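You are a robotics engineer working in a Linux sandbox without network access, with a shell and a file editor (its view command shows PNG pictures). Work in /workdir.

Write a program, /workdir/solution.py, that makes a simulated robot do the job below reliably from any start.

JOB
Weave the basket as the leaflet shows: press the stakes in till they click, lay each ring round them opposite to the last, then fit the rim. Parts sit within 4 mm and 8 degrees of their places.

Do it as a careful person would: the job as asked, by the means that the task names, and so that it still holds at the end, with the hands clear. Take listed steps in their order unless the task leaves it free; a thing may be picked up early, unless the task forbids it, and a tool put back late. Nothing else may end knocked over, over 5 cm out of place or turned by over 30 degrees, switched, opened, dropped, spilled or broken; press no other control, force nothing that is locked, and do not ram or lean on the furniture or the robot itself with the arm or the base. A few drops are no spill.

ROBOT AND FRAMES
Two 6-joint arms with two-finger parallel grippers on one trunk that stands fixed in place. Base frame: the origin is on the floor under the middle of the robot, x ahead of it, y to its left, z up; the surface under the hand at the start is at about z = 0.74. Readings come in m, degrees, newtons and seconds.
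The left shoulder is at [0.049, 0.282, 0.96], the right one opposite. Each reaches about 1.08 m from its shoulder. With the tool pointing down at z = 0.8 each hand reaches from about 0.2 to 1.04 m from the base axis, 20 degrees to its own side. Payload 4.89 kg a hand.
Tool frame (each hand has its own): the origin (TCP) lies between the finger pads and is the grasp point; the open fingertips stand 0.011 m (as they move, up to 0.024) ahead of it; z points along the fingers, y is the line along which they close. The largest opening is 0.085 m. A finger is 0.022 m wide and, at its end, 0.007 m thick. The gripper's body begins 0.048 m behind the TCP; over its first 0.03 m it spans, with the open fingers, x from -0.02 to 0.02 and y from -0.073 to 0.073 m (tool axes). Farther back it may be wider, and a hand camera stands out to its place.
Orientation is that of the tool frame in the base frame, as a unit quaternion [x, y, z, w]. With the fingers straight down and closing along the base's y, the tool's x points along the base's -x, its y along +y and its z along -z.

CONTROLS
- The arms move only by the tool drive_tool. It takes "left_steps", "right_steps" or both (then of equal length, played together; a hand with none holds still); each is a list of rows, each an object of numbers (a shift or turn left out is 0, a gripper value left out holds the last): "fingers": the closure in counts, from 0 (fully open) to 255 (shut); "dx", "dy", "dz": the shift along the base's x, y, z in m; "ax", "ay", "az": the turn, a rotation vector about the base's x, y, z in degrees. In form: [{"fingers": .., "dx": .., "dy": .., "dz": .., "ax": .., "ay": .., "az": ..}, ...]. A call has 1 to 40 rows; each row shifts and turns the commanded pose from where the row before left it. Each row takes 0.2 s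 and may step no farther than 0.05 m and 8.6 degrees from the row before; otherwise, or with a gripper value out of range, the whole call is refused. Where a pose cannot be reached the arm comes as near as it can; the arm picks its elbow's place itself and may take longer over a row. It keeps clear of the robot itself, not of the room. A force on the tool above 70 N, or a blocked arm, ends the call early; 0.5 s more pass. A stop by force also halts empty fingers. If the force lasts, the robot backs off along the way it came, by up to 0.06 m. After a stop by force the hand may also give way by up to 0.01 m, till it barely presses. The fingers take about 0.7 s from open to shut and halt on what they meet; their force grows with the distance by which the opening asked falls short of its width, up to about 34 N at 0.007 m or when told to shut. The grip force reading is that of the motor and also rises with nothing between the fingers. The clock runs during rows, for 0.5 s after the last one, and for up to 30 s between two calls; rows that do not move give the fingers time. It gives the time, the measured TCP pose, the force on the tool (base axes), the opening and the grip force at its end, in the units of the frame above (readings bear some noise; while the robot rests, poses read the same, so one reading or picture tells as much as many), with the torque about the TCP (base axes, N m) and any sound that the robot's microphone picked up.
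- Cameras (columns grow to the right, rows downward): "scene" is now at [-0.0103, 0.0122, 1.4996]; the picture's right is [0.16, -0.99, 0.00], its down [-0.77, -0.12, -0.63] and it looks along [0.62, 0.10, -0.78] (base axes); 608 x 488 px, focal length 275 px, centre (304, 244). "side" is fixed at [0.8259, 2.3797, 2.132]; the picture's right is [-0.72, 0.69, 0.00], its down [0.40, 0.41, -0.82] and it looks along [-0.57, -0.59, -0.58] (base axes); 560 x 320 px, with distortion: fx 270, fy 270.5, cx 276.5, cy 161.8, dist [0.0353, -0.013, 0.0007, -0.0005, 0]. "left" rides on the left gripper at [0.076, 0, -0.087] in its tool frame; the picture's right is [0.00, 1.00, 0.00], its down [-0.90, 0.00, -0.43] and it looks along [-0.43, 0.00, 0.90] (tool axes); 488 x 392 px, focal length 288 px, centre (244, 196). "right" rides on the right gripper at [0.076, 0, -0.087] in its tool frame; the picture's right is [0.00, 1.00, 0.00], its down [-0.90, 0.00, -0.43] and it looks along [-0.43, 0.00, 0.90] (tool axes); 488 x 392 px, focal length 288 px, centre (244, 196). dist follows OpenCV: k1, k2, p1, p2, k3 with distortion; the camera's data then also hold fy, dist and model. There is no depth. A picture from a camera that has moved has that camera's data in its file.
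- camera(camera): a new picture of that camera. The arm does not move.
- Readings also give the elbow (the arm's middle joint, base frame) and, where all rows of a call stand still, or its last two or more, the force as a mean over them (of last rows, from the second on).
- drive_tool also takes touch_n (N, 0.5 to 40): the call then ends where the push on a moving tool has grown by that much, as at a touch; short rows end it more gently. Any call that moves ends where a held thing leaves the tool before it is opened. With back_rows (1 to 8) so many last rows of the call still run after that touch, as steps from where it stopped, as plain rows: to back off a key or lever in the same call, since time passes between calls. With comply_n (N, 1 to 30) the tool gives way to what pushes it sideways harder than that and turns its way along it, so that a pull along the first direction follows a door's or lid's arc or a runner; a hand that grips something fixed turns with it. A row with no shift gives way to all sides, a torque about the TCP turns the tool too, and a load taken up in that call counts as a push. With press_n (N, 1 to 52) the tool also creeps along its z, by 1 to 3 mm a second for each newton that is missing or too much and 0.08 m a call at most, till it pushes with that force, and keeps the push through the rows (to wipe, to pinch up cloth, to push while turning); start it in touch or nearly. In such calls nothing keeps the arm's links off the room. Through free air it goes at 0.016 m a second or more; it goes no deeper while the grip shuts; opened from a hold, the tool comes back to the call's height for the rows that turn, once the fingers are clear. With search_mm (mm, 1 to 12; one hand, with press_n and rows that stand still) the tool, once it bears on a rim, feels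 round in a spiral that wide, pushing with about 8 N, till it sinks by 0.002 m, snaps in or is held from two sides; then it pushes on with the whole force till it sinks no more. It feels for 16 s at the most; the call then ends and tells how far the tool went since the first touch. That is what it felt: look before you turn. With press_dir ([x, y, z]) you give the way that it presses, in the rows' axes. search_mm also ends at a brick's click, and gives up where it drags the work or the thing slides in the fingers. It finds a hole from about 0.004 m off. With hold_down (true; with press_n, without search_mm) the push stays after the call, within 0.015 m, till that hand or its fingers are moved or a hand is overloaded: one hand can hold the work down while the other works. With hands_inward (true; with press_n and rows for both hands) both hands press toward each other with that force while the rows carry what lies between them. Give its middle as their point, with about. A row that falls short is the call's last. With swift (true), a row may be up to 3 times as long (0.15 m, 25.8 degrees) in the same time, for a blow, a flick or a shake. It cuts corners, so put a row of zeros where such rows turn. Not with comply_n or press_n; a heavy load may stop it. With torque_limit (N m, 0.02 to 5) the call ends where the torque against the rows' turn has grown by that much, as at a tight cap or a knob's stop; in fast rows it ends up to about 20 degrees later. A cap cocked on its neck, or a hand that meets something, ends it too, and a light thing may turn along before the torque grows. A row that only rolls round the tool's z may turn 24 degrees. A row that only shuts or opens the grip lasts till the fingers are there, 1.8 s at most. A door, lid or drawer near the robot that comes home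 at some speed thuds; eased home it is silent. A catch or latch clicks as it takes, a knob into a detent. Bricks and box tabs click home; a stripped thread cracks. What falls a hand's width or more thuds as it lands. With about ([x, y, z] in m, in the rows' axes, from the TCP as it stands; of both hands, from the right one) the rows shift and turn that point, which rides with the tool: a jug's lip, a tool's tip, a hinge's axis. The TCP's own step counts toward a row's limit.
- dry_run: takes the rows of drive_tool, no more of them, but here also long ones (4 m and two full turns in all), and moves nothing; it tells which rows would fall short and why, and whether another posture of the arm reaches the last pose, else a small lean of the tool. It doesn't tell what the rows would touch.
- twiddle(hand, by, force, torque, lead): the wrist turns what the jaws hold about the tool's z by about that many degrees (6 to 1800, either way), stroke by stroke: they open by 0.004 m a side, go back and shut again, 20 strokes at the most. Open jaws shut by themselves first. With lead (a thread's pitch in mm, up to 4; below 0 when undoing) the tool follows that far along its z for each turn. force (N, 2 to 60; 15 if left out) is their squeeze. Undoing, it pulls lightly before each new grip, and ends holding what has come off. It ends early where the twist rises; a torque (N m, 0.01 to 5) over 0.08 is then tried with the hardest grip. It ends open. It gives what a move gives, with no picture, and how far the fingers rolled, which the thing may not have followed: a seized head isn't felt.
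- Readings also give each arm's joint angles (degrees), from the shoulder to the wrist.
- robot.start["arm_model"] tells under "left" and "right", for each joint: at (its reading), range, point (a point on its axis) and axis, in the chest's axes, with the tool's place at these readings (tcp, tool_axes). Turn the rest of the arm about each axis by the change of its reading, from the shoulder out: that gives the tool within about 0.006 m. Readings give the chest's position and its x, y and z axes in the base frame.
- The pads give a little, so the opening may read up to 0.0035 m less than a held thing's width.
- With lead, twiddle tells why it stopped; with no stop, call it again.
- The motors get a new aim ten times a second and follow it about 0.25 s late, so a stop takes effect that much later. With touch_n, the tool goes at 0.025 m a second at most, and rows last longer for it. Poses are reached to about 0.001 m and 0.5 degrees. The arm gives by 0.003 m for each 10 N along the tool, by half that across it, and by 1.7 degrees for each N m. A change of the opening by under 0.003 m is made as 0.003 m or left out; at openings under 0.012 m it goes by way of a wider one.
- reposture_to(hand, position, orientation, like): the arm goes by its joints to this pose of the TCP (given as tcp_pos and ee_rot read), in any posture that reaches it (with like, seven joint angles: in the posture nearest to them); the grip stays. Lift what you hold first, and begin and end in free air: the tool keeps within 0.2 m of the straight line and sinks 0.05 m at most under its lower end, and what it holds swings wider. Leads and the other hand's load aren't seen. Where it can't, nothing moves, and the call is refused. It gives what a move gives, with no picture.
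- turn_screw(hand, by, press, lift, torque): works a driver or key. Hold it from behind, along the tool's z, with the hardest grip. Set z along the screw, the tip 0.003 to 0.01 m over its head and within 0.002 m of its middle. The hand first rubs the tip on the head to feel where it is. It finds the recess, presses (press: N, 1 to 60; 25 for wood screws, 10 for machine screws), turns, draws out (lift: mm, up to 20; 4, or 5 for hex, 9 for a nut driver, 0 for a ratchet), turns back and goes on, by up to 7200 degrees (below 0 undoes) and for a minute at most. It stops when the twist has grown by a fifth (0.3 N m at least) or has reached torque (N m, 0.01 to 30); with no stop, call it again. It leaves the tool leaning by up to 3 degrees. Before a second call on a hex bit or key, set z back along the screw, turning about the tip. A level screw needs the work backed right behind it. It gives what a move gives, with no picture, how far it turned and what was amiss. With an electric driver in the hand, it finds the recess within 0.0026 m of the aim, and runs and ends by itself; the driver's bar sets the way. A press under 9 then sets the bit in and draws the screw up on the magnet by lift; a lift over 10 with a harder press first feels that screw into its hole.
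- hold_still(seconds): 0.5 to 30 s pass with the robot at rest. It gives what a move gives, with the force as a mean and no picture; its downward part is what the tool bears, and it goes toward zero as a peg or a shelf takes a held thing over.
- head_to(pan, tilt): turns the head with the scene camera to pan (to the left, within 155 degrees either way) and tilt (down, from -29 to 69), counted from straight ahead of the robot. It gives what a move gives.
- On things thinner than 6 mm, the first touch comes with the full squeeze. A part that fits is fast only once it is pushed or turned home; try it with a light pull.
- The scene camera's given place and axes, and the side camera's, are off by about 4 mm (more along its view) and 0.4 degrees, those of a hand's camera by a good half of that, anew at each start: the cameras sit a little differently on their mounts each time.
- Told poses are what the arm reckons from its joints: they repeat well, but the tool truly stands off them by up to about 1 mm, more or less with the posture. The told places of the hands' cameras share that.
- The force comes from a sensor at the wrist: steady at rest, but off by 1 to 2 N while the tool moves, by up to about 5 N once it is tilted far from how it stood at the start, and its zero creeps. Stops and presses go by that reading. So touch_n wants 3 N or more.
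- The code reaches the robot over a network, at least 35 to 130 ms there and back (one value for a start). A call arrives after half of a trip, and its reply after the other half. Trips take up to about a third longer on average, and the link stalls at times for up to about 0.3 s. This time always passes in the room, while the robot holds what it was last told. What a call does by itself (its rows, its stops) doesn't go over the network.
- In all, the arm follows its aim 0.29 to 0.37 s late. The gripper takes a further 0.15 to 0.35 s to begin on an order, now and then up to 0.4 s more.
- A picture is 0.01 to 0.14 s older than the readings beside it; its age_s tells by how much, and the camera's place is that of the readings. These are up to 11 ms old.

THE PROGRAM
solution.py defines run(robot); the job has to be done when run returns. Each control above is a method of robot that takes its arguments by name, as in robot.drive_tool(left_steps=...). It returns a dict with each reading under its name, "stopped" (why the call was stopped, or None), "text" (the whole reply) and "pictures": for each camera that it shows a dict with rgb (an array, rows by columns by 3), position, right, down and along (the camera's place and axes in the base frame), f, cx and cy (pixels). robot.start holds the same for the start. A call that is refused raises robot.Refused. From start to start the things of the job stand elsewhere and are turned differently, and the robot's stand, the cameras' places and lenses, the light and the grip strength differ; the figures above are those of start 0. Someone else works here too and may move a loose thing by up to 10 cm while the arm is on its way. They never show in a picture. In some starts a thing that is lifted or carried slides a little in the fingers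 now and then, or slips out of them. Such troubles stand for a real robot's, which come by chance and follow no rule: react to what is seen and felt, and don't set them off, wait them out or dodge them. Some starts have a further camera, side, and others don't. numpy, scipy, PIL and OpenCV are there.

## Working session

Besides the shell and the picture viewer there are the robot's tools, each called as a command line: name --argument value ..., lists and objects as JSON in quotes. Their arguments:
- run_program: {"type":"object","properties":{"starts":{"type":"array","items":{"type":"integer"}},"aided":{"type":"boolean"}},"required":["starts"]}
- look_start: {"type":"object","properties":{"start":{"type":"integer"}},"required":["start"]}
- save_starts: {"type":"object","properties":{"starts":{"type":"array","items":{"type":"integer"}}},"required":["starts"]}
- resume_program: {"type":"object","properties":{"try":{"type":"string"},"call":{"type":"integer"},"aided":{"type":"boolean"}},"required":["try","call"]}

Start 0 reads:
t: 0.0
left_tcp_pos: [0.5418, 0.2482, 1.051]
left_ee_rot: [0.0, 1.0, 0.0, 0.001]
left_ft_force: [0.0, 0.0, 0.0]
left_moment: [0.0, 0.0, 0.0]
left_grip_width: 0.0853
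left_grasp_force: 0.0
left_joint angles: [4.5, 1.7, 0.0, 101.9, 103.7, 90.0, 4.5]
left_elbow: [0.072, 0.4119, 1.385]
right_tcp_pos: [0.6087, -0.2933, 1.0064]
right_ee_rot: [-0.002, 1.0, 0.001, 0.001]
right_ft_force: [0.0, 0.0, 0.0]
right_moment: [0.0, 0.0, 0.0]
right_grip_width: 0.0853
right_grasp_force: 0.0
right_joint angles: [-0.8, 10.4, 0.0, 98.9, 109.4, 89.9, -1.0]
right_elbow: [0.137, -0.414, 1.3781]
chest position: [-0.0002, 0.0, 0.9597]
chest axes: [[1.0, 0.0, 0.0], [0.0, 1.0, 0.0], [0.0, 0.0, 1.0]]
head pan, tilt: [9.2, 51.2]
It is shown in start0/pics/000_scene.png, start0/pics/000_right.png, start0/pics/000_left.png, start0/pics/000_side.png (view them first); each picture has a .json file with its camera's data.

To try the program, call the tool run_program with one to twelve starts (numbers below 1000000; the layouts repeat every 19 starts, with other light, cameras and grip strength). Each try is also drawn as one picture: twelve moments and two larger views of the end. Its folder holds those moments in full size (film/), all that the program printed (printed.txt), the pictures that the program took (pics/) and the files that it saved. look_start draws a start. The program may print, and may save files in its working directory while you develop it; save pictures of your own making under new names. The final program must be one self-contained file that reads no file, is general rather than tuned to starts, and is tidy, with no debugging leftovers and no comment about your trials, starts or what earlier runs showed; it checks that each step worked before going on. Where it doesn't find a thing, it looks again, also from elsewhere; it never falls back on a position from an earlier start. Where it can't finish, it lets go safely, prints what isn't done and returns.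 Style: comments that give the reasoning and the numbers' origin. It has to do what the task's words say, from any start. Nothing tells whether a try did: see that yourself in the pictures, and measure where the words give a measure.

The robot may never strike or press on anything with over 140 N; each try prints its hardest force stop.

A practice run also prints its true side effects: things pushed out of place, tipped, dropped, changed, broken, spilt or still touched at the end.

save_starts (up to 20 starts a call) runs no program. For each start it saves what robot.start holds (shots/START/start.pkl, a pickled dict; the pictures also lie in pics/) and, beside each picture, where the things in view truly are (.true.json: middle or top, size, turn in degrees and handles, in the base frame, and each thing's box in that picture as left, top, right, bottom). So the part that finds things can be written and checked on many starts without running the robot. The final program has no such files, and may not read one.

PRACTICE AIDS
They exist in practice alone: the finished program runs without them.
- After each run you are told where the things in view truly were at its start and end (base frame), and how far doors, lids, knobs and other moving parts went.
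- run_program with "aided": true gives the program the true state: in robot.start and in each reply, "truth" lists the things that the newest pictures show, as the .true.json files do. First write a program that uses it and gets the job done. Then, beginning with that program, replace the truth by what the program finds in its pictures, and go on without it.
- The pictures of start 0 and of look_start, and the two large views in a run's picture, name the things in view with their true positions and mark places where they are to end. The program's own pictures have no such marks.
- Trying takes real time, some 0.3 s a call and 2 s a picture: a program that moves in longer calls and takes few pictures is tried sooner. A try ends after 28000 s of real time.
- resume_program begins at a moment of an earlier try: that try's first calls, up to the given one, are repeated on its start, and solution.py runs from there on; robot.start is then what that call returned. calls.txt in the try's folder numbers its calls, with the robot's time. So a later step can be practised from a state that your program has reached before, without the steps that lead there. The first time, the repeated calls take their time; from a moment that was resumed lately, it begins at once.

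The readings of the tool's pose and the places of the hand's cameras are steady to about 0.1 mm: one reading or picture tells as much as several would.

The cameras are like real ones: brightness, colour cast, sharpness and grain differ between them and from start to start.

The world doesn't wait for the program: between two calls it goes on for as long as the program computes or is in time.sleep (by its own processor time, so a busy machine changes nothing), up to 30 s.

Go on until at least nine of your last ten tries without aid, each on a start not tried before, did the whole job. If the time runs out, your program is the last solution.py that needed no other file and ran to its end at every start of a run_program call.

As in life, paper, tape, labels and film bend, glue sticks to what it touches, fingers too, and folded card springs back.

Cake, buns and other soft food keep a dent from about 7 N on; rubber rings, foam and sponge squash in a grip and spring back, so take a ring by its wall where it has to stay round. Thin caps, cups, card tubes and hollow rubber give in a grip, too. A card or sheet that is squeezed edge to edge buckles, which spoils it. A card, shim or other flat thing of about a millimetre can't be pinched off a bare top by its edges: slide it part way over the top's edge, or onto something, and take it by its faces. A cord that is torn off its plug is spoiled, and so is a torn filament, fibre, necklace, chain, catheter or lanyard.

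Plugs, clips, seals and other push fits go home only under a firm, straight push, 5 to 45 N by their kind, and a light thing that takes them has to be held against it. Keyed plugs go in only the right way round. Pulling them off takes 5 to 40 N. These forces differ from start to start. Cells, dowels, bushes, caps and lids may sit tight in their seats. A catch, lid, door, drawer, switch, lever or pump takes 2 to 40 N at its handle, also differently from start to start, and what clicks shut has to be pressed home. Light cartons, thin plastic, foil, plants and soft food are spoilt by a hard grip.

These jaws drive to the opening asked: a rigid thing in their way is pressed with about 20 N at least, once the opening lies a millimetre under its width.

```bash
cd /workdir; ls -laR . | head -50; cat start0/pics/*.json; nproc; free -g; python3 -c "import cv2, numpy, scipy; print(cv2.__version__, numpy.__version__, scipy.__version__)"
```

```text
.:
total 16
drwxr-xr-x  4 agent agent 4096 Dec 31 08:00 .
drwxr-xr-x 22 root  root  4096 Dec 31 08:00 ..
drwxr-xr-x  2 agent agent 4096 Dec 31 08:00 pics
drwxr-xr-x  3 agent agent 4096 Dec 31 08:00 start0

./pics:
total 8
drwxr-xr-x 2 agent agent 4096 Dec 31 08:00 .
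drwxr-xr-x 4 agent agent 4096 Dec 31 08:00 ..

./start0:
total 12
drwxr-xr-x 3 agent agent 4096 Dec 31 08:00 .
drwxr-xr-x 4 agent agent 4096 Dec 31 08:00 ..
drwxr-xr-x 2 agent agent 4096 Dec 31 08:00 pics

./start0/pics:
total 1368
drwxr-xr-x 2 agent agent   4096 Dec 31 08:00 .
drwxr-xr-x 3 agent agent   4096 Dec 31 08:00 ..
-rw-r--r-- 1 agent agent    194 Jan  1  1970 000_left.json
-rw-r--r-- 1 agent agent 306809 Jan  1  1970 000_left.png
-rw-r--r-- 1 agent agent    190 Jan  1  1970 000_right.json
-rw-r--r-- 1 agent agent 319126 Jan  1  1970 000_right.png
-rw-r--r-- 1 agent agent    196 Jan  1  1970 000_scene.json
-rw-r--r-- 1 agent agent 469845 Jan  1  1970 000_scene.png
-rw-r--r-- 1 agent agent    275 Jan  1  1970 000_side.json
-rw-r--r-- 1 agent agent 274818 Jan  1  1970 000_side.png
{"position": [0.4661, 0.2478, 1.1376], "right": [0.0021, 1.0, 0.0008], "down": [0.9024, -0.0023, 0.431], "along": [0.431, -0.0003, -0.9024], "f": 287.5, "cx": 244.0, "cy": 196.0, "age_s": 0.034}{"position": [0.5335, -0.2939, 1.093], "right": [-0.0009, 1.0, 0.0015], "down": [0.9029, 0.0003, 0.43], "along": [0.43, 0.0017, -0.9029], "f": 287.5, "cx": 244.0, "cy": 196.0, "age_s": 0.04}{"position": [-0.0103, 0.0122, 1.4996], "right": [0.1595, -0.9872, 0.0], "down": [-0.7693, -0.1243, -0.6267], "along": [0.6187, 0.1, -0.7792], "f": 275.0, "cx": 304.0, "cy": 244.0, "age_s": 0.042}{"position": [0.8259, 2.3797, 2.132], "right": [-0.7198, 0.6942, 0.0], "down": [0.3999, 0.4147, -0.8174], "along": [-0.5674, -0.5883, -0.5761], "f": 270.0, "cx": 276.5, "cy": 161.8, "fy": 270.5, "dist": [0.0353, -0.013, 0.0007, -0.0005, 0], "model": "radial", "age_s": 0.102}2
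               total        used        free      shared  buff/cache   available
Mem:               3           0           3           0           0           3
Swap:              0           0           0
4.12.0 2.3.5 1.16.1
```

View /workdir/start0/pics/000_scene.png

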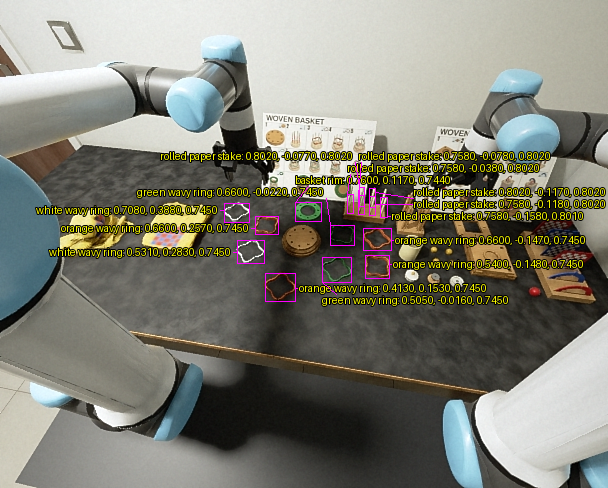

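View /workdir/start0/pics/000_right.png

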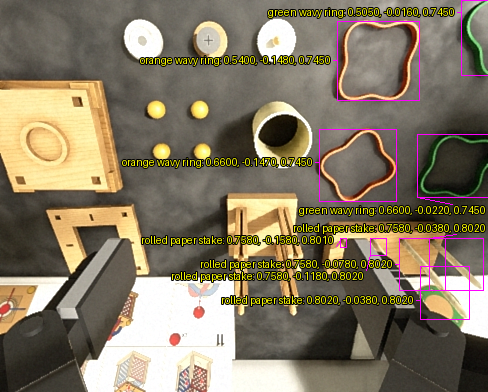

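View /workdir/start0/pics/000_left.png

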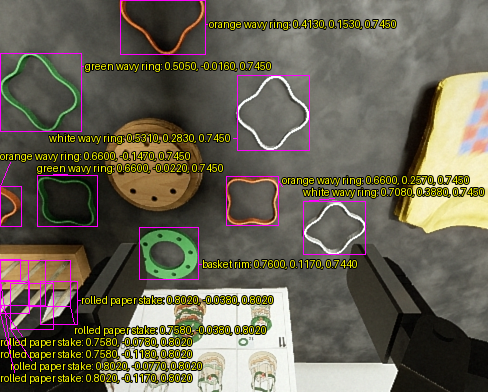

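View /workdir/start0/pics/000_side.png

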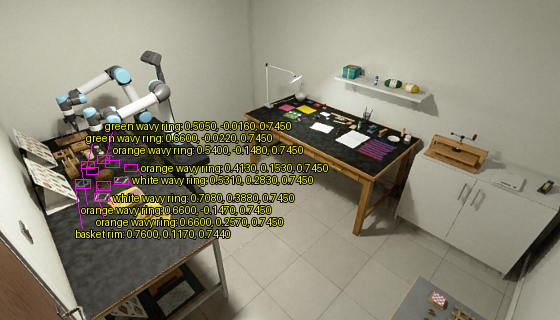

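save_starts --starts '[0,1,2,3,4,5,6,7,8,9,10,11,12,13,14,15,16,17,18]'

```text
shots/0: start.pkl, pics/000_scene.true.json, pics/000_right.true.json, pics/000_left.true.json, pics/000_side.true.json
shots/1: start.pkl, pics/000_scene.true.json, pics/000_right.true.json, pics/000_left.true.json, pics/000_side.true.json
shots/2: start.pkl, pics/000_scene.true.json, pics/000_right.true.json, pics/000_left.true.json, pics/000_side.true.json
shots/3: start.pkl, pics/000_scene.true.json, pics/000_right.true.json, pics/000_left.true.json, pics/000_side.true.json
shots/4: start.pkl, pics/000_scene.true.json, pics/000_right.true.json, pics/000_left.true.json, pics/000_side.true.json
shots/5: start.pkl, pics/000_scene.true.json, pics/000_right.true.json, pics/000_left.true.json, pics/000_side.true.json
shots/6: start.pkl, pics/000_scene.true.json, pics/000_right.true.json, pics/000_left.true.json, pics/000_side.true.json
shots/7: start.pkl, pics/000_scene.true.json, pics/000_right.true.json, pics/000_left.true.json, pics/000_side.true.json
shots/8: start.pkl, pics/000_scene.true.json, pics/000_right.true.json, pics/000_left.true.json, pics/000_side.true.json
shots/9: start.pkl, pics/000_scene.true.json, pics/000_right.true.json, pics/000_left.true.json, pics/000_side.true.json
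shots/10: start.pkl, pics/000_scene.true.json, pics/000_right.true.json, pics/000_left.true.json
shots/11: start.pkl, pics/000_scene.true.json, pics/000_right.true.json, pics/000_left.true.json, pics/000_side.true.json
shots/12: start.pkl, pics/000_scene.true.json, pics/000_right.true.json, pics/000_left.true.json, pics/000_side.true.json
shots/13: start.pkl, pics/000_scene.true.json, pics/000_right.true.json, pics/000_left.true.json, pics/000_side.true.json
shots/14: start.pkl, pics/000_scene.true.json, pics/000_right.true.json, pics/000_left.true.json, pics/000_side.true.json
shots/15: start.pkl, pics/000_scene.true.json, pics/000_right.true.json, pics/000_left.true.json
shots/16: start.pkl, pics/000_scene.true.json, pics/000_right.true.json, pics/000_left.true.json, pics/000_side.true.json
shots/17: start.pkl, pics/000_scene.true.json, pics/000_right.true.json, pics/000_left.true.json, pics/000_side.true.json
shots/18: start.pkl, pics/000_scene.true.json, pics/000_right.true.json, pics/000_left.true.json, pics/000_side.true.json
```

```bash
cd /workdir; ls shots/0/pics; cat shots/0/pics/000_scene.true.json; echo; python3 -c "
import pickle
d=pickle.load(open('shots/0/start.pkl','rb'))
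for k,v in d.items():
    if k=='pictures':
        for c,p in v.items(): print(c,{a:(b if a!='rgb' else b.shape) for a,b in p.items()})
    else: print(k,':',v)
"
```

```text
000_left.json
000_left.png
000_left.true.json
000_right.json
000_right.png
000_right.true.json
000_scene.json
000_scene.png
000_scene.true.json
000_side.json
000_side.png
000_side.true.json
{"time_s": 0.0, "things": [{"name": "orange wavy ring", "centre": [0.413, 0.153, 0.745], "size": [0.095, 0.095, 0.01], "yaw": -90.0, "tilt": 0, "foot_top_z": [0.74, 0.75], "box": [265, 273, 295, 301]}, {"name": "orange wavy ring", "centre": [0.54, -0.148, 0.745], "size": [0.095, 0.095, 0.01], "yaw": -45.0, "tilt": 0, "foot_top_z": [0.74, 0.75], "box": [365, 255, 389, 278]}, {"name": "white wavy ring", "centre": [0.708, 0.388, 0.745], "size": [0.095, 0.095, 0.01], "yaw": -82.0, "tilt": 0, "foot_top_z": [0.74, 0.75], "box": [224, 203, 249, 222]}, {"name": "green wavy ring", "centre": [0.66, -0.022, 0.745], "size": [0.095, 0.095, 0.01], "yaw": -52.0, "tilt": 0, "foot_top_z": [0.74, 0.75], "box": [330, 225, 354, 245]}, {"name": "green wavy ring", "centre": [0.505, -0.016, 0.745], "size": [0.095, 0.095, 0.01], "yaw": -96.0, "tilt": 0, "foot_top_z": [0.74, 0.75], "box": [322, 257, 351, 282]}, {"name": "white wavy ring", "centre": [0.531, 0.283, 0.745], "size": [0.095, 0.095, 0.01], "yaw": -3.0, "tilt": 0, "foot_top_z": [0.74, 0.75], "box": [237, 240, 264, 263]}, {"name": "orange wavy ring", "centre": [0.66, -0.147, 0.745], "size": [0.095, 0.095, 0.01], "yaw": -97.0, "tilt": 0, "foot_top_z": [0.74, 0.75], "box": [363, 228, 391, 250]}, {"name": "orange wavy ring", "centre": [0.66, 0.257, 0.745], "size": [0.095, 0.095, 0.01], "yaw": -45.0, "tilt": 0, "foot_top_z": [0.74, 0.75], "box": [255, 216, 278, 234]}, {"name": "basket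 rim", "centre": [0.76, 0.117, 0.744], "size": [0.1, 0.1, 0.008], "yaw": -80.0, "tilt": 0, "foot_top_z": [0.74, 0.748], "box": [295, 202, 321, 221]}, {"name": "rolled paper stake", "centre": [0.758, -0.038, 0.802], "size": [0.007, 0.007, 0.111], "yaw": 90.0, "tilt": 0, "foot_top_z": [0.746, 0.857], "box": [347, 194, 353, 213]}, {"name": "rolled paper stake", "centre": [0.758, -0.078, 0.802], "size": [0.007, 0.007, 0.111], "yaw": 90.0, "tilt": 0, "foot_top_z": [0.746, 0.857], "box": [358, 195, 364, 214]}, {"name": "rolled paper stake", "centre": [0.758, -0.118, 0.802], "size": [0.007, 0.007, 0.111], "yaw": 90.0, "tilt": 0, "foot_top_z": [0.746, 0.857], "box": [369, 196, 375, 215]}, {"name": "rolled paper stake", "centre": [0.758, -0.158, 0.801], "size": [0.007, 0.007, 0.111], "yaw": 90.0, "tilt": 0, "foot_top_z": [0.746, 0.857], "box": [380, 197, 387, 217]}, {"name": "rolled paper stake", "centre": [0.802, -0.038, 0.802], "size": [0.007, 0.007, 0.111], "yaw": 90.0, "tilt": 0, "foot_top_z": [0.746, 0.857]}, {"name": "rolled paper stake", "centre": [0.802, -0.077, 0.802], "size": [0.007, 0.007, 0.111], "yaw": 90.0, "tilt": 0, "foot_top_z": [0.746, 0.857], "box": [359, 187, 364, 206]}, {"name": "rolled paper stake", "centre": [0.802, -0.117, 0.802], "size": [0.007, 0.007, 0.111], "yaw": 90.0, "tilt": 0, "foot_top_z": [0.746, 0.857], "box": [369, 188, 375, 207]}]}
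stopped : None
text : t: 0.0
left_tcp_pos: [0.5418, 0.2482, 1.051]
left_ee_rot: [0.0, 1.0, 0.0, 0.001]
left_ft_force: [0.0, 0.0, 0.0]
left_moment: [0.0, 0.0, 0.0]
left_grip_width: 0.0853
left_grasp_force: 0.0
left_joint angles: [4.5, 1.7, 0.0, 101.9, 103.7, 90.0, 4.5]
left_elbow: [0.072, 0.4119, 1.385]
right_tcp_pos: [0.6087, -0.2933, 1.0064]
right_ee_rot: [-0.002, 1.0, 0.001, 0.001]
right_ft_force: [0.0, 0.0, 0.0]
right_moment: [0.0, 0.0, 0.0]
right_grip_width: 0.0853
right_grasp_force: 0.0
right_joint angles: [-0.8, 10.4, 0.0, 98.9, 109.4, 89.9, -1.0]
right_elbow: [0.137, -0.414, 1.3781]
chest position: [-0.0002, 0.0, 0.9597]
chest axes: [[1.0, 0.0, 0.0], [0.0, 1.0, 0.0], [0.0, 0.0, 1.0]]
head pan, tilt: [9.2, 51.2]
t : 0.0
left_tcp_pos : [0.5418, 0.2482, 1.051]
left_ee_rot : [0.0, 1.0, 0.0, 0.001]
left_ft_force : [0.0, 0.0, 0.0]
left_moment : [0.0, 0.0, 0.0]
left_grip_width : 0.0853
left_grasp_force : 0.0
left_joint angles : [4.5, 1.7, 0.0, 101.9, 103.7, 90.0, 4.5]
left_elbow : [0.072, 0.4119, 1.385]
right_tcp_pos : [0.6087, -0.2933, 1.0064]
right_ee_rot : [-0.002, 1.0, 0.001, 0.001]
right_ft_force : [0.0, 0.0, 0.0]
right_moment : [0.0, 0.0, 0.0]
right_grip_width : 0.0853
right_grasp_force : 0.0
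right_joint angles : [-0.8, 10.4, 0.0, 98.9, 109.4, 89.9, -1.0]
right_elbow : [0.137, -0.414, 1.3781]
chest position : [-0.0002, 0.0, 0.9597]
chest axes : [[1.0, 0.0, 0.0], [0.0, 1.0, 0.0], [0.0, 0.0, 1.0]]
head pan, tilt : [9.2, 51.2]
scene {'position': array([-0.0103,  0.0122,  1.4996]), 'right': array([ 0.1595, -0.9872,  0.    ]), 'down': array([-0.7693, -0.1243, -0.6267]), 'along': array([ 0.6187,  0.1   , -0.7792]), 'f': 275.0, 'cx': 304.0, 'cy': 244.0, 'age_s': 0.042, 'rgb': (488, 608, 3)}
right {'position': array([ 0.5335, -0.2939,  1.093 ]), 'right': array([-9.0e-04,  1.0e+00,  1.5e-03]), 'down': array([9.029e-01, 3.000e-04, 4.300e-01]), 'along': array([ 0.43  ,  0.0017, -0.9029]), 'f': 287.5, 'cx': 244.0, 'cy': 196.0, 'age_s': 0.04, 'rgb': (392, 488, 3)}
left {'position': array([0.4661, 0.2478, 1.1376]), 'right': array([2.1e-03, 1.0e+00, 8.0e-04]), 'down': array([ 0.9024, -0.0023,  0.431 ]), 'along': array([ 4.310e-01, -3.000e-04, -9.024e-01]), 'f': 287.5, 'cx': 244.0, 'cy': 196.0, 'age_s': 0.034, 'rgb': (392, 488, 3)}
side {'position': array([0.8259, 2.3797, 2.132 ]), 'right': array([-0.7198,  0.6942,  0.    ]), 'down': array([ 0.3999,  0.4147, -0.8174]), 'along': array([-0.5674, -0.5883, -0.5761]), 'f': 270.0, 'cx': 276.5, 'cy': 161.8, 'fy': 270.5, 'dist': array([ 0.0353, -0.013 ,  0.0007, -0.0005,  0.    ]), 'model': 'radial', 'age_s': 0.102, 'rgb': (320, 560, 3)}
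arm_model : {'left': {'at': [4.47, 1.67, 0.0, 101.91, 103.68, 90.03, 4.47], 'range': [[-170.0, 170.0], [-95.0, 112.0], [0.0, 0.0], [2.0, 164.0], [-66.0, 273.0], [-170.0, 170.0], [-175.0, 175.0]], 'point': [[0.06, 0.42, 0.0], [0.0492, 0.2824, 0.0], [0.0492, 0.2824, 0.0], [0.0718, 0.4121, 0.4248], [0.4517, 0.3823, 0.3328], [0.4418, 0.2557, 0.3328], [0.5417, 0.248, 0.233]], 'axis': [[0.0, 0.0, -1.0], [0.078, 0.997, 0.0], [0.0, 0.0, 0.0], [0.078, 0.997, 0.0], [-0.078, -0.997, 0.0], [0.997, -0.078, 0.0018], [-0.0019, -0.0004, 1.0]], 'slides': [False, False, False, False, False, False, False], 'tcp': [0.5419, 0.248, 0.0909], 'tool_axes': [[-1.0, 0.0, -0.0019], [0.0, 1.0, 0.0004], [0.0019, 0.0004, -1.0]]}, 'right': {'at': [-0.79, 10.42, 0.0, 98.91, 109.38, 89.93, -0.98], 'range': [[-170.0, 170.0], [-95.0, 112.0], [0.0, 0.0], [2.0, 164.0], [-66.0, 273.0], [-170.0, 170.0], [-175.0, 175.0]], 'point': [[0.06, -0.42, 0.0], [0.0619, -0.282, 0.0], [0.0619, -0.282, 0.0], [0.137, -0.4141, 0.418], [0.5068, -0.4192, 0.2883], [0.5086, -0.2922, 0.2883], [0.6087, -0.2935, 0.1884]], 'axis': [[0.0, 0.0, 1.0], [0.0139, 0.9999, 0.0], [0.0, 0.0, 0.0], [0.0139, 0.9999, 0.0], [-0.0139, -0.9999, 0.0], [-0.9999, 0.0139, -0.001], [0.001, 0.0012, -1.0]], 'slides': [False, False, False, False, False, False, False], 'tcp': [0.6088, -0.2933, 0.0463], 'tool_axes': [[-1.0, -0.0032, -0.001], [-0.0032, 1.0, 0.0012], [0.001, 0.0012, -1.0]]}}
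```

```bash
cd /workdir; mkdir -p v; python3 -c "
from PIL import Image
ims=[Image.open(f'shots/{i}/pics/000_scene.png') for i in range(19)]
for k in range(0,19,6):
    M=Image.new('RGB',(608*3,400*2))
    for j,im in enumerate(ims[k:k+6]): M.paste(im.crop((0,20,608,420)),((j%3)*608,(j//3)*400))
    M.save(f'v/m{k}.png')
ims[0].crop((200,100,440,320)).resize((1200,1100),Image.BICUBIC).save('v/z.png')
"
```

```text
(no output)
```

View /workdir/v/z.png

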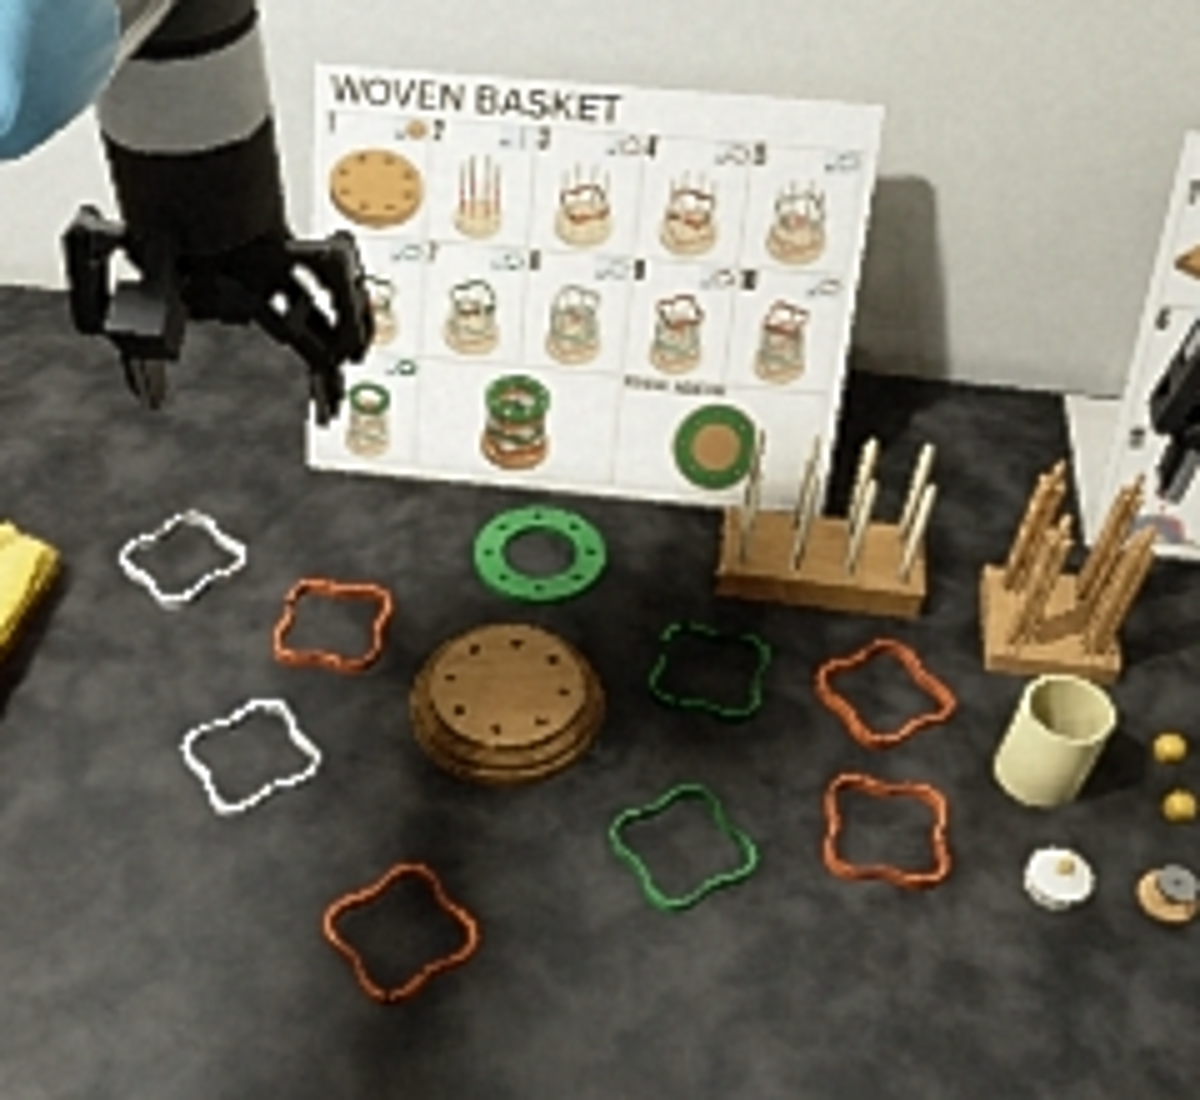

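View /workdir/v/m0.png

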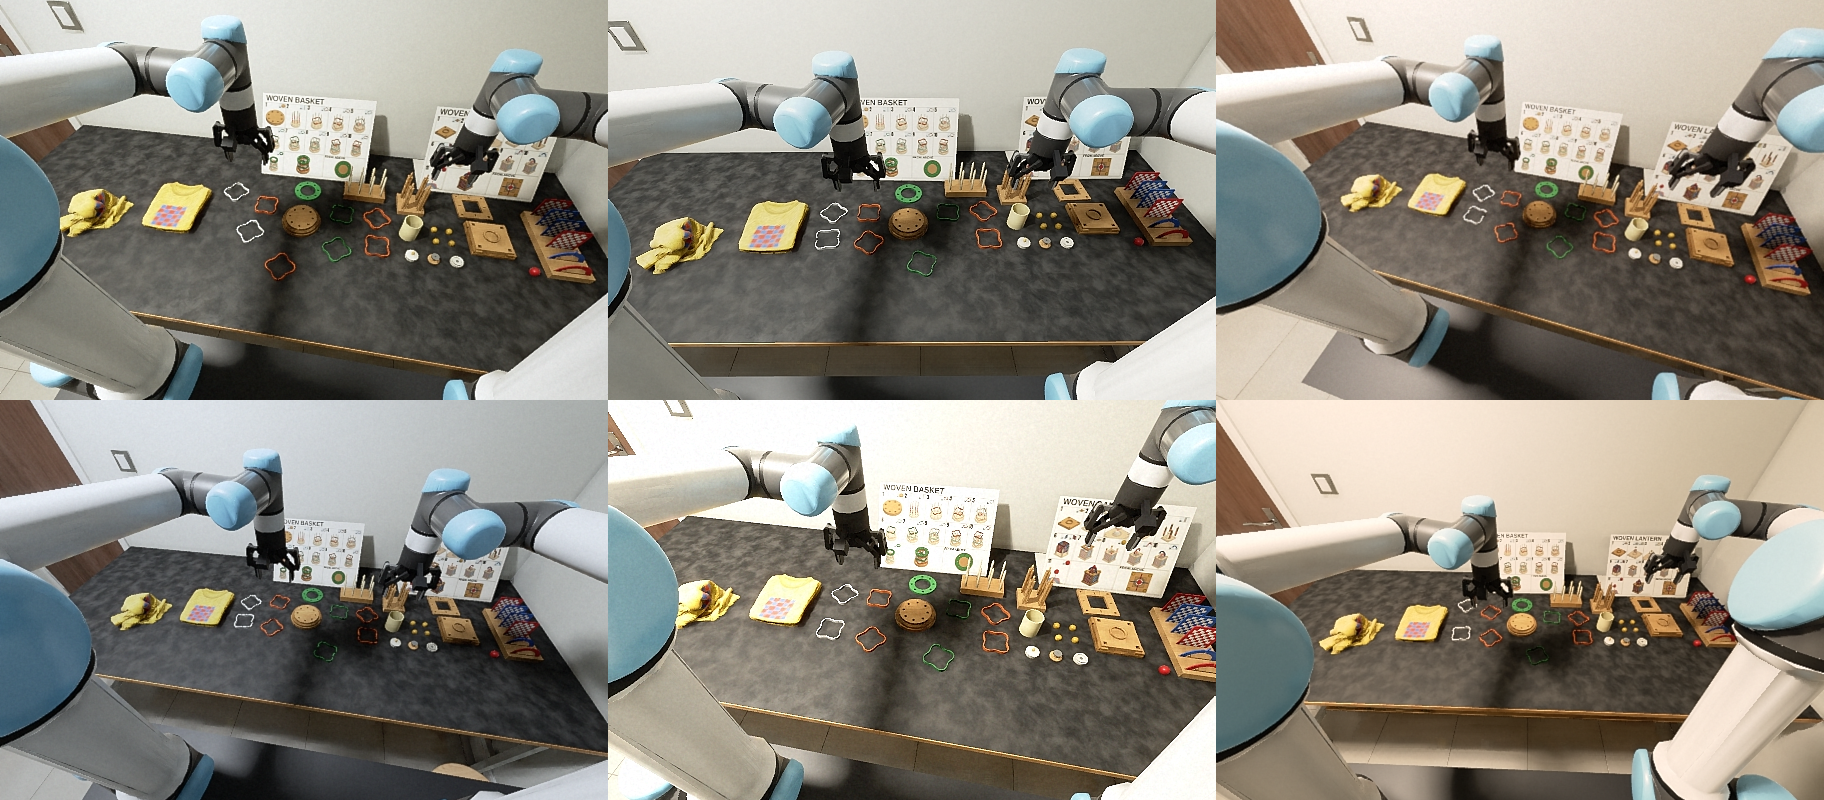

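```bash
cd /workdir; python3 -c "
import json,glob,pickle
for i in range(19):
    T={}
    for f in glob.glob(f'shots/{i}/pics/*.true.json'):
        for t in json.load(open(f))['things']:
            T[(t['name'],tuple(t['centre']))]=t
    d=pickle.load(open(f'shots/{i}/start.pkl','rb'))
    print(i,d['left_tcp_pos'],d['right_tcp_pos'],d['chest position'],d['head pan, tilt'],[ (c,p['f'],p['rgb'].shape[:2], 'dist' in p) for c,p in d['pictures'].items()][:3])
    print('   ',' '.join(f\"{k[0][0]}({k[1][0]:.2f},{k[1][1]:.2f},{T[k]['yaw']:.0f})\" for k in sorted(T) if 'stake' not in k[0]))
    st=[k[1] for k in sorted(T) if 'stake' in k[0]]
    print('   ',len(st),st[0],st[-1], set(k[0] for k in T) if i==0 else '')
"
python3 -c "
from PIL import Image
ims=[Image.open(f'shots/{i}/pics/000_scene.png') for i in range(6,19)]
M=Image.new('RGB',(400*4,250*4))
for j,im in enumerate(ims): M.paste(im.crop((120,90,520,340)),((j%4)*400,(j//4)*250))
M.save('v/m.png')
"
```

```text
0 [0.5418, 0.2482, 1.051] [0.6087, -0.2933, 1.0064] [-0.0002, 0.0, 0.9597] [9.2, 51.2] [('scene', 275.0, (488, 608), False), ('right', 287.5, (392, 488), False), ('left', 287.5, (392, 488), False)]
    b(0.76,0.12,-80) g(0.51,-0.02,-96) g(0.66,-0.02,-52) o(0.41,0.15,-90) o(0.54,-0.15,-45) o(0.66,-0.15,-97) o(0.66,0.26,-45) w(0.53,0.28,-3) w(0.71,0.39,-82)
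    7 (0.758, -0.158, 0.801) (0.802, -0.038, 0.802) {'green wavy ring', 'orange wavy ring', 'rolled paper stake', 'basket rim', 'white wavy ring'}
1 [0.5428, 0.1389, 1.0149] [0.545, -0.2995, 1.0157] [-0.0002, -0.0002, 0.96] [-0.6, 48.5] [('scene', 292.2, (488, 608), False), ('right', 287.5, (392, 488), False), ('left', 287.5, (392, 488), False)]
    b(0.81,0.02,-80) g(0.49,-0.03,-67) g(0.71,-0.12,-52) o(0.57,0.15,-78) o(0.59,-0.25,-45) o(0.71,0.16,-45) o(0.71,-0.25,-97) w(0.59,0.28,-38) w(0.71,0.28,-83)
    7 (0.808, -0.258, 0.801) (0.852, -0.138, 0.802) 
2 [0.5041, 0.2453, 1.0532] [0.4948, -0.2631, 1.0965] [-0.0002, 0.0, 0.96] [15.6, 52.5] [('scene', 237.0, (488, 608), False), ('right', 287.5, (392, 488), False), ('left', 287.5, (392, 488), False)]
    b(0.76,0.12,-83) g(0.47,0.01,-79) g(0.66,-0.02,-52) o(0.48,0.22,-101) o(0.54,-0.15,-45) o(0.66,-0.15,-97) o(0.66,0.26,-45) w(0.53,0.37,-52) w(0.66,0.38,-83)
    7 (0.758, -0.158, 0.801) (0.802, -0.077, 0.802) 
3 [0.5297, 0.1845, 1.0881] [0.5315, -0.1773, 1.0671] [-0.0, 0.0001, 0.9599] [8.7, 47.7] [('scene', 236.5, (488, 608), False), ('right', 287.5, (392, 488), False), ('left', 287.5, (392, 488), False)]
    b(0.86,0.11,-90) g(0.53,0.02,-63) g(0.76,-0.02,-52) o(0.62,0.26,-87) o(0.64,-0.15,-45) o(0.76,-0.15,-97) o(0.78,0.26,-61) w(0.64,0.38,-38) w(0.76,0.39,-84)
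    7 (0.858, -0.158, 0.801) (0.902, -0.038, 0.802) 
4 [0.5573, 0.2466, 1.0294] [0.6692, -0.3439, 1.0798] [0.0, 0.0001, 0.9599] [10.1, 50.4] [('scene', 301.4, (488, 608), False), ('right', 287.5, (392, 488), False), ('left', 287.5, (392, 488), False)]
    b(0.81,0.12,-80) g(0.50,0.02,-70) g(0.71,-0.02,-52) o(0.53,0.24,-84) o(0.59,-0.15,-45) o(0.71,-0.15,-97) o(0.71,0.26,-46) w(0.55,0.38,-47) w(0.71,0.38,-83)
    7 (0.808, -0.158, 0.801) (0.852, -0.038, 0.802) 
5 [0.5492, 0.1149, 1.0405] [0.6672, -0.4481, 1.0613] [0.0001, 0.0001, 0.9601] [2.2, 44.8] [('scene', 236.3, (488, 608), False), ('right', 287.5, (392, 488), False), ('left', 287.5, (392, 488), False)]
    b(0.90,0.02,-80) c(0.67,-0.43,-90) g(0.74,-0.44,90) g(0.58,-0.05,-111) g(0.81,-0.12,-52) o(0.67,0.15,-92) o(0.69,-0.25,-45) o(0.81,-0.25,-97) o(0.83,0.17,13) p(0.76,-0.35,-90) t(0.67,-0.50,-90) w(0.69,0.28,-38) w(0.88,0.29,-93)
    3 (0.908, -0.177, 0.802) (0.952, -0.137, 0.802) 
6 [0.5539, 0.0878, 1.0959] [0.6841, -0.3785, 1.0516] [0.0, 0.0, 0.96] [3.0, 46.3] [('scene', 266.3, (488, 608), False), ('right', 287.5, (392, 488), False), ('left', 287.5, (392, 488), False)]
    b(0.85,0.02,-81) g(0.57,-0.09,-120) g(0.76,-0.12,-169) o(0.62,-0.25,-51) o(0.62,0.15,-97) o(0.76,-0.26,-93) o(0.80,0.15,-70) w(0.60,0.28,-26) w(0.78,0.29,-87)
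    7 (0.858, -0.257, 0.801) (0.902, -0.137, 0.802) 
7 [0.6205, 0.1694, 1.0059] [0.5317, -0.3474, 1.0417] [0.0001, 0.0001, 0.96] [3.4, 44.9] [('scene', 257.8, (488, 608), False), ('right', 287.5, (392, 488), False), ('left', 287.5, (392, 488), False)]
    b(0.91,0.01,-89) g(0.68,-0.11,-95) g(0.81,-0.12,-52) o(0.61,0.12,-119) o(0.69,-0.25,-45) o(0.81,-0.25,-97) o(0.83,0.16,-58) w(0.66,0.27,-40) w(0.81,0.29,-78)
    7 (0.908, -0.258, 0.801) (0.952, -0.138, 0.802) 
8 [0.545, 0.2766, 1.0641] [0.5565, -0.2171, 1.0383] [-0.0001, -0.0, 0.96] [16.2, 51.8] [('scene', 248.3, (488, 608), False), ('right', 287.5, (392, 488), False), ('left', 287.5, (392, 488), False)]
    b(0.81,0.16,-178) g(0.49,0.06,-95) g(0.71,0.03,-52) o(0.47,0.26,-139) o(0.48,-0.10,-83) o(0.68,-0.10,-102) o(0.75,0.31,15) w(0.54,0.41,-40) w(0.73,0.44,-91)
    7 (0.808, -0.108, 0.801) (0.852, -0.027, 0.802) 
9 [0.628, 0.1697, 1.032] [0.5605, -0.3608, 1.0158] [-0.0, 0.0002, 0.96] [4.2, 52.6] [('scene', 264.9, (488, 608), False), ('right', 287.5, (392, 488), False), ('left', 287.5, (392, 488), False)]
    b(0.76,0.02,-80) g(0.47,-0.10,-127) g(0.65,-0.12,-51) o(0.42,-0.24,-15) o(0.47,0.06,-122) o(0.67,-0.25,-84) o(0.67,0.15,-81) w(0.47,0.23,-55) w(0.72,0.28,-96)
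    7 (0.758, -0.257, 0.801) (0.802, -0.137, 0.802) 
10 [0.6124, 0.1183, 1.007] [0.5495, -0.295, 1.0561] [0.0001, -0.0, 0.9601] [1.6, 51.2] [('scene', 272.5, (488, 608), False), ('right', 287.5, (392, 488), False), ('left', 287.5, (392, 488), False)]
    b(0.76,0.02,-80) g(0.42,-0.02,-99) g(0.66,-0.12,-52) o(0.44,0.12,-87) o(0.50,-0.26,-49) o(0.66,-0.25,-92) o(0.75,0.15,-103) w(0.56,0.28,-69) w(0.70,0.28,-82)
    7 (0.758, -0.258, 0.801) (0.802, -0.138, 0.802) 
11 [0.5401, 0.1505, 0.9981] [0.5157, -0.3102, 1.0361] [0.0, 0.0, 0.9597] [0.5, 50.0] [('scene', 292.4, (488, 608), False), ('right', 287.5, (392, 488), False), ('left', 287.5, (392, 488), False)]
    b(0.76,0.02,-80) g(0.44,-0.06,-88) g(0.66,-0.12,-52) o(0.47,0.11,-120) o(0.54,-0.25,-45) o(0.66,-0.25,-97) o(0.66,0.16,-45) w(0.48,0.25,-8) w(0.66,0.28,-83)
    7 (0.758, -0.258, 0.802) (0.802, -0.137, 0.802) 
12 [0.6186, 0.2979, 1.0213] [0.5769, -0.3313, 1.096] [0.0001, -0.0003, 0.96] [9.6, 49.3] [('scene', 255.5, (488, 608), False), ('right', 287.5, (392, 488), False), ('left', 287.5, (392, 488), False)]
    b(0.81,0.12,-88) g(0.48,0.05,130) g(0.71,-0.02,-52) o(0.48,0.21,-74) o(0.54,-0.15,-51) o(0.69,-0.15,-94) o(0.71,0.26,-45) w(0.56,0.37,-67) w(0.71,0.39,-83)
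    7 (0.808, -0.157, 0.801) (0.852, -0.037, 0.802) 
13 [0.5407, 0.148, 1.0667] [0.5781, -0.3995, 1.0927] [-0.0001, -0.0, 0.96] [10.2, 52.2] [('scene', 252.1, (488, 608), False), ('right', 287.5, (392, 488), False), ('left', 287.5, (392, 488), False)]
    b(0.81,0.07,-80) g(0.59,-0.07,-90) g(0.71,-0.07,-52) o(0.47,-0.14,-15) o(0.50,0.12,-132) o(0.72,-0.19,-90) o(0.75,0.21,-41) w(0.52,0.33,-33) w(0.73,0.33,-84)
    7 (0.808, -0.208, 0.801) (0.852, -0.088, 0.802) 
14 [0.5318, 0.1763, 1.0252] [0.5342, -0.2938, 1.0903] [-0.0002, 0.0001, 0.96] [-0.6, 46.0] [('scene', 309.8, (488, 608), False), ('right', 287.5, (392, 488), False), ('left', 287.5, (392, 488), False)]
    b(0.91,0.02,-80) g(0.60,-0.10,-108) g(0.81,-0.12,-52) o(0.61,0.06,-92) o(0.63,-0.25,-30) o(0.80,-0.25,-91) o(0.81,0.16,-45) w(0.62,0.25,-33) w(0.83,0.28,-86)
    7 (0.908, -0.258, 0.801) (0.952, -0.138, 0.802) 
15 [0.6598, 0.2812, 1.0741] [0.533, -0.1723, 1.0076] [-0.0, -0.0, 0.9598] [10.0, 50.4] [('scene', 228.7, (488, 608), False), ('right', 287.5, (392, 488), False), ('left', 287.5, (392, 488), False)]
    b(0.76,0.17,-80) g(0.45,0.12,-70) g(0.66,0.03,-52) o(0.47,0.29,-84) o(0.54,-0.10,-45) o(0.67,-0.10,-97) o(0.72,0.31,-98) w(0.48,0.43,-44) w(0.68,0.44,-85)
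    7 (0.758, -0.108, 0.801) (0.802, 0.012, 0.802) 
16 [0.5234, 0.1999, 1.0872] [0.5266, -0.1921, 1.0277] [-0.0, 0.0, 0.9601] [10.3, 49.2] [('scene', 300.4, (488, 608), False), ('right', 287.5, (392, 488), False), ('left', 287.5, (392, 488), False)]
    b(0.81,0.12,-80) g(0.50,0.07,-107) g(0.71,-0.02,-52) o(0.55,0.25,-88) o(0.59,-0.15,-45) o(0.71,0.26,-45) o(0.71,-0.15,-82) w(0.59,0.38,-38) w(0.73,0.38,-90)
    7 (0.808, -0.158, 0.801) (0.852, -0.038, 0.802) 
17 [0.5517, 0.0965, 1.0723] [0.6217, -0.3505, 1.0102] [0.0, -0.0001, 0.9599] [-1.7, 48.2] [('scene', 275.7, (488, 608), False), ('right', 287.5, (392, 488), False), ('left', 287.5, (392, 488), False)]
    b(0.81,0.02,-80) g(0.50,-0.07,-52) g(0.71,-0.12,-52) o(0.49,-0.24,-21) o(0.49,0.09,-130) o(0.70,-0.24,-91) o(0.71,0.16,-45) w(0.53,0.26,-62) w(0.71,0.28,-83)
    7 (0.808, -0.257, 0.801) (0.852, -0.137, 0.802) 
18 [0.65, 0.2452, 1.0559] [0.6677, -0.2521, 0.9951] [0.0002, -0.0001, 0.9602] [14.1, 54.5] [('scene', 298.3, (488, 608), False), ('right', 287.5, (392, 488), False), ('left', 287.5, (392, 488), False)]
    b(0.76,0.12,-80) g(0.53,-0.01,-90) g(0.66,-0.02,-52) o(0.45,-0.15,-20) o(0.49,0.25,-91) o(0.65,-0.15,-95) o(0.71,0.26,-35) w(0.54,0.38,-38) w(0.68,0.39,-84)
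    7 (0.758, -0.158, 0.801) (0.802, -0.038, 0.802) 
```

View /workdir/v/m.png

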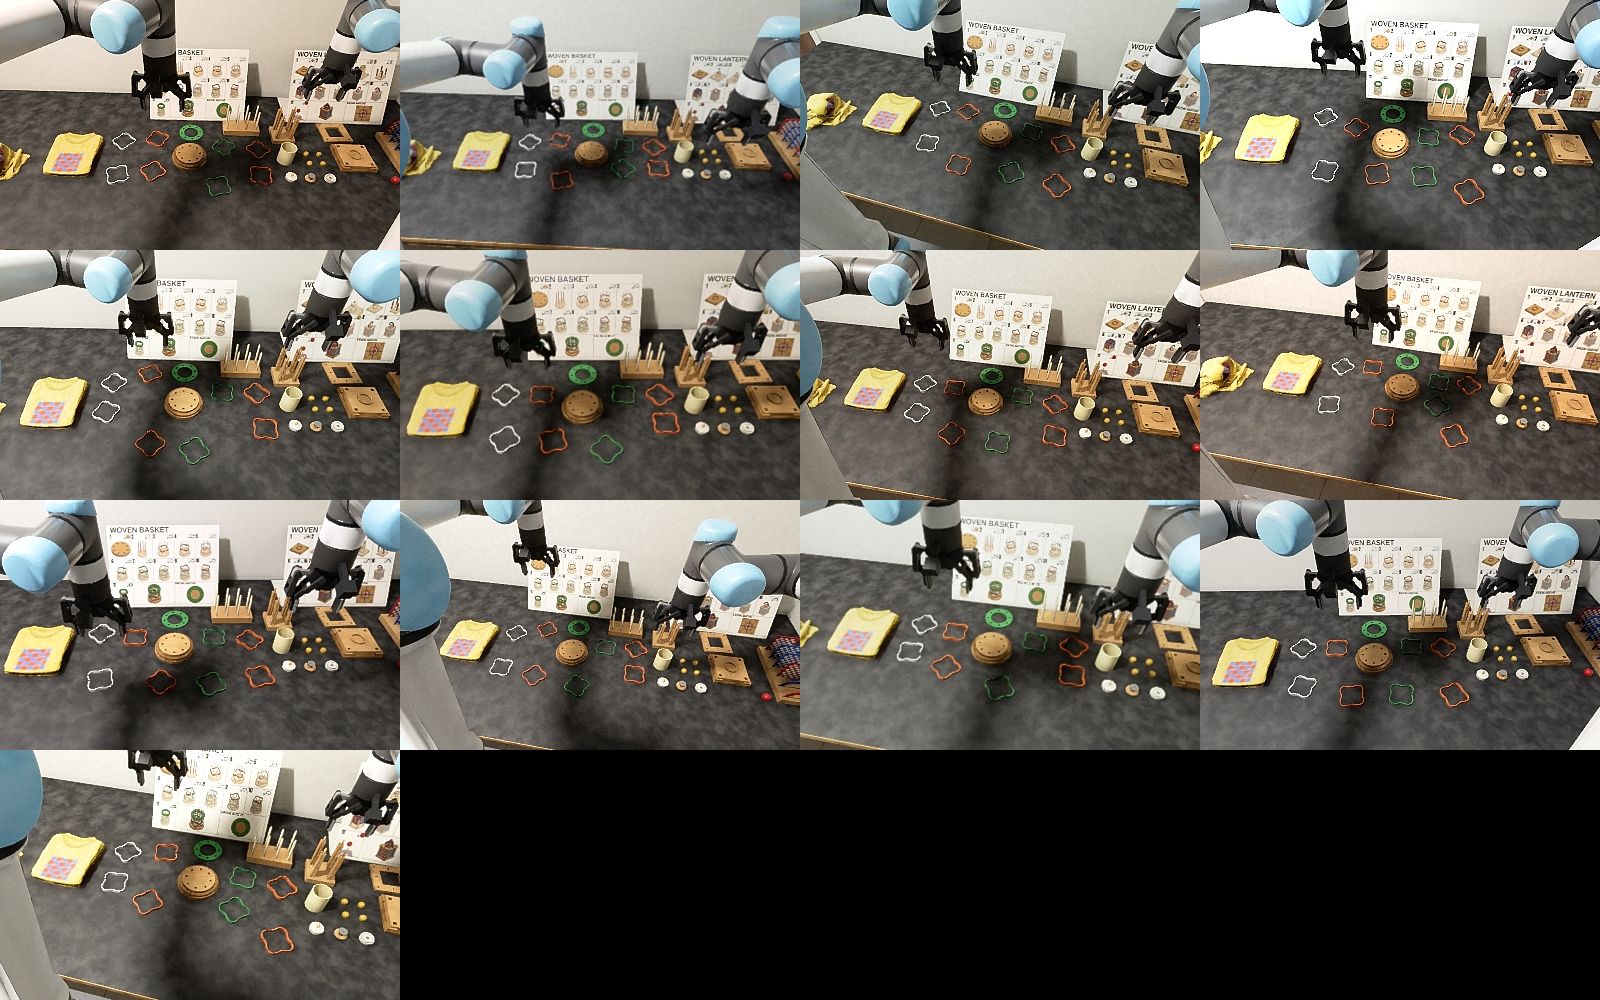

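```bash
cd /workdir; mkdir -p dev; cat > dev/base0.py <<'EOF'
import numpy as np, cv2, json, pickle
from scipy.spatial.transform import Rotation as Rot
DOWN=np.array([[-1.,0,0],[0,1,0],[0,0,-1]])
CAM_P=np.array([0.076,0,-0.087]); CAM_A=np.array([-0.43,0,0.903])
def ori(yaw=0,pitch=0):
    # pitch>0: fingers point forward
    return (Rot.from_euler('z',yaw,degrees=True)*Rot.from_euler('y',-pitch,degrees=True)).as_matrix()@DOWN
class Arm:
    def __init__(s,robot,side):
        s.r=robot; s.side=side; s.up(robot.start)
    def up(s,rep):
        s.rep=rep; s.p=np.array(rep[s.side+'_tcp_pos']); s.R=Rot.from_quat(rep[s.side+'_ee_rot']).as_matrix()
    def drive(s,rows,**k):
        rep=s.r.drive_tool(**{s.side+'_steps':rows},**k); s.up(rep); return rep
    def go(s,p=None,R=None,step=0.04,fingers=None,**k):
        p=s.p if p is None else np.array(p,float); R=s.R if R is None else R
        d=p-s.p; rv=Rot.from_matrix(R@s.R.T).as_rotvec(degrees=True)
        n=max(1,int(np.ceil(max(np.linalg.norm(d)/step,np.linalg.norm(rv)/8))))
        row=dict(zip(['dx','dy','dz','ax','ay','az'],map(float,np.r_[d,rv]/n)))
        if fingers is not None: row['fingers']=fingers
        return s.drive([row]*n,**k)
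    def look(s,target,dist,yaw=0,pitch=0):
        R=ori(yaw,pitch); p=np.array(target)-R@(CAM_P+dist*CAM_A)
        s.go(p,R); print('look',np.round(p,3),s.p,s.rep['stopped'])
        return s.r.camera(camera=s.side)
EOF
python3 - <<'EOF'
import json,numpy as np
c=json.load(open('/workdir/start0/pics/000_scene.json'))
def ray(u,v): return np.array(c['along'])+np.array(c['right'])*(u-c['cx'])/c['f']+np.array(c['down'])*(v-c['cy'])/c['f']
P=np.array(c['position'])
for u,v,z in [(262,193,.74),(365,201,.74),(263,113,1.0),(377,121,1.0),(263,113,1.03),(377,121,1.03),(301.5,237,.77),(301.5,237,.78)]:
    r=ray(u,v); print(P+r*(z-P[2])/r[2])
EOF
cat dev/base0.py - > solution.py <<'EOF'
def run(robot):
    L=Arm(robot,'left'); R=Arm(robot,'right')
    print(robot.start.get('truth'))
    rep=L.go(fingers=0); print(rep['text']); print(rep.keys(), list(rep['pictures']))
    for y,z in [(0.09,0.88)]:
        rep=L.look([0.92,y,z],0.30,0,40)
    print(rep['text'],rep.keys())
    for z in (0.95,0.87,0.80):
        for y in (0.19,0.09,-0.01):
            L.look([0.88+(z-0.74)*0.3,y,z],0.17 if z>0.85 else 0.23,0,35 if z>0.85 else 20)
    L.go([0.65,0.1,1.0],ori())
    L.look([0.62,0.11,0.77],0.17,0,-25)
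    L.look([0.62,0.11,0.77],0.2,0,30)
    L.go([0.65,0.1,1.0],ori())
    L.look([0.76,0.117,0.745],0.17,0,0)
    L.look([0.531,0.283,0.745],0.17,0,-25)
    L.look([0.531,0.283,0.745],0.17,0,20)
    L.go([0.65,0.1,1.0],ori())
    L.look([0.78,-0.09,0.82],0.22,0,30)
    L.look([0.78,-0.09,0.85],0.18,0,0)
    L.go([0.65,0.1,1.0],ori())
EOF
```

```text
[0.8341246  0.32593247 0.74      ]
[ 0.85318488 -0.09879828  0.74      ]
[0.98896312 0.33066584 1.        ]
[ 0.99624893 -0.09441134  1.        ]
[0.92895933 0.31154259 1.03      ]
[ 0.93580764 -0.08800954  1.03      ]
[0.59845755 0.11939494 0.77      ]
[0.59011383 0.11792571 0.78      ]
```

```bash
cd /workdir; ls; tail -22 solution.py
```

```text
dev
pics
shots
solution.py
start0
v
        return s.r.camera(camera=s.side)
def run(robot):
    L=Arm(robot,'left'); R=Arm(robot,'right')
    print(robot.start.get('truth'))
    rep=L.go(fingers=0); print(rep['text']); print(rep.keys(), list(rep['pictures']))
    for y,z in [(0.09,0.88)]:
        rep=L.look([0.92,y,z],0.30,0,40)
    print(rep['text'],rep.keys())
    for z in (0.95,0.87,0.80):
        for y in (0.19,0.09,-0.01):
            L.look([0.88+(z-0.74)*0.3,y,z],0.17 if z>0.85 else 0.23,0,35 if z>0.85 else 20)
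    L.go([0.65,0.1,1.0],ori())
    L.look([0.62,0.11,0.77],0.17,0,-25)
    L.look([0.62,0.11,0.77],0.2,0,30)
    L.go([0.65,0.1,1.0],ori())
    L.look([0.76,0.117,0.745],0.17,0,0)
    L.look([0.531,0.283,0.745],0.17,0,-25)
    L.look([0.531,0.283,0.745],0.17,0,20)
    L.go([0.65,0.1,1.0],ori())
    L.look([0.78,-0.09,0.82],0.22,0,30)
    L.look([0.78,-0.09,0.85],0.18,0,0)
    L.go([0.65,0.1,1.0],ori())
```

```bash
cd /workdir; sed -i 's/0.88+(z-0.74)\*0.3/0.835+(z-0.74)*0.3/; s/\[0.92,y,z\]/[0.89,y,z]/; s/0.62,0.11,0.77/0.598,0.119,0.77/; s/(0.19,0.09,-0.01)/(0.23,0.11,-0.01)/' solution.py
```

```text
(no output)
```

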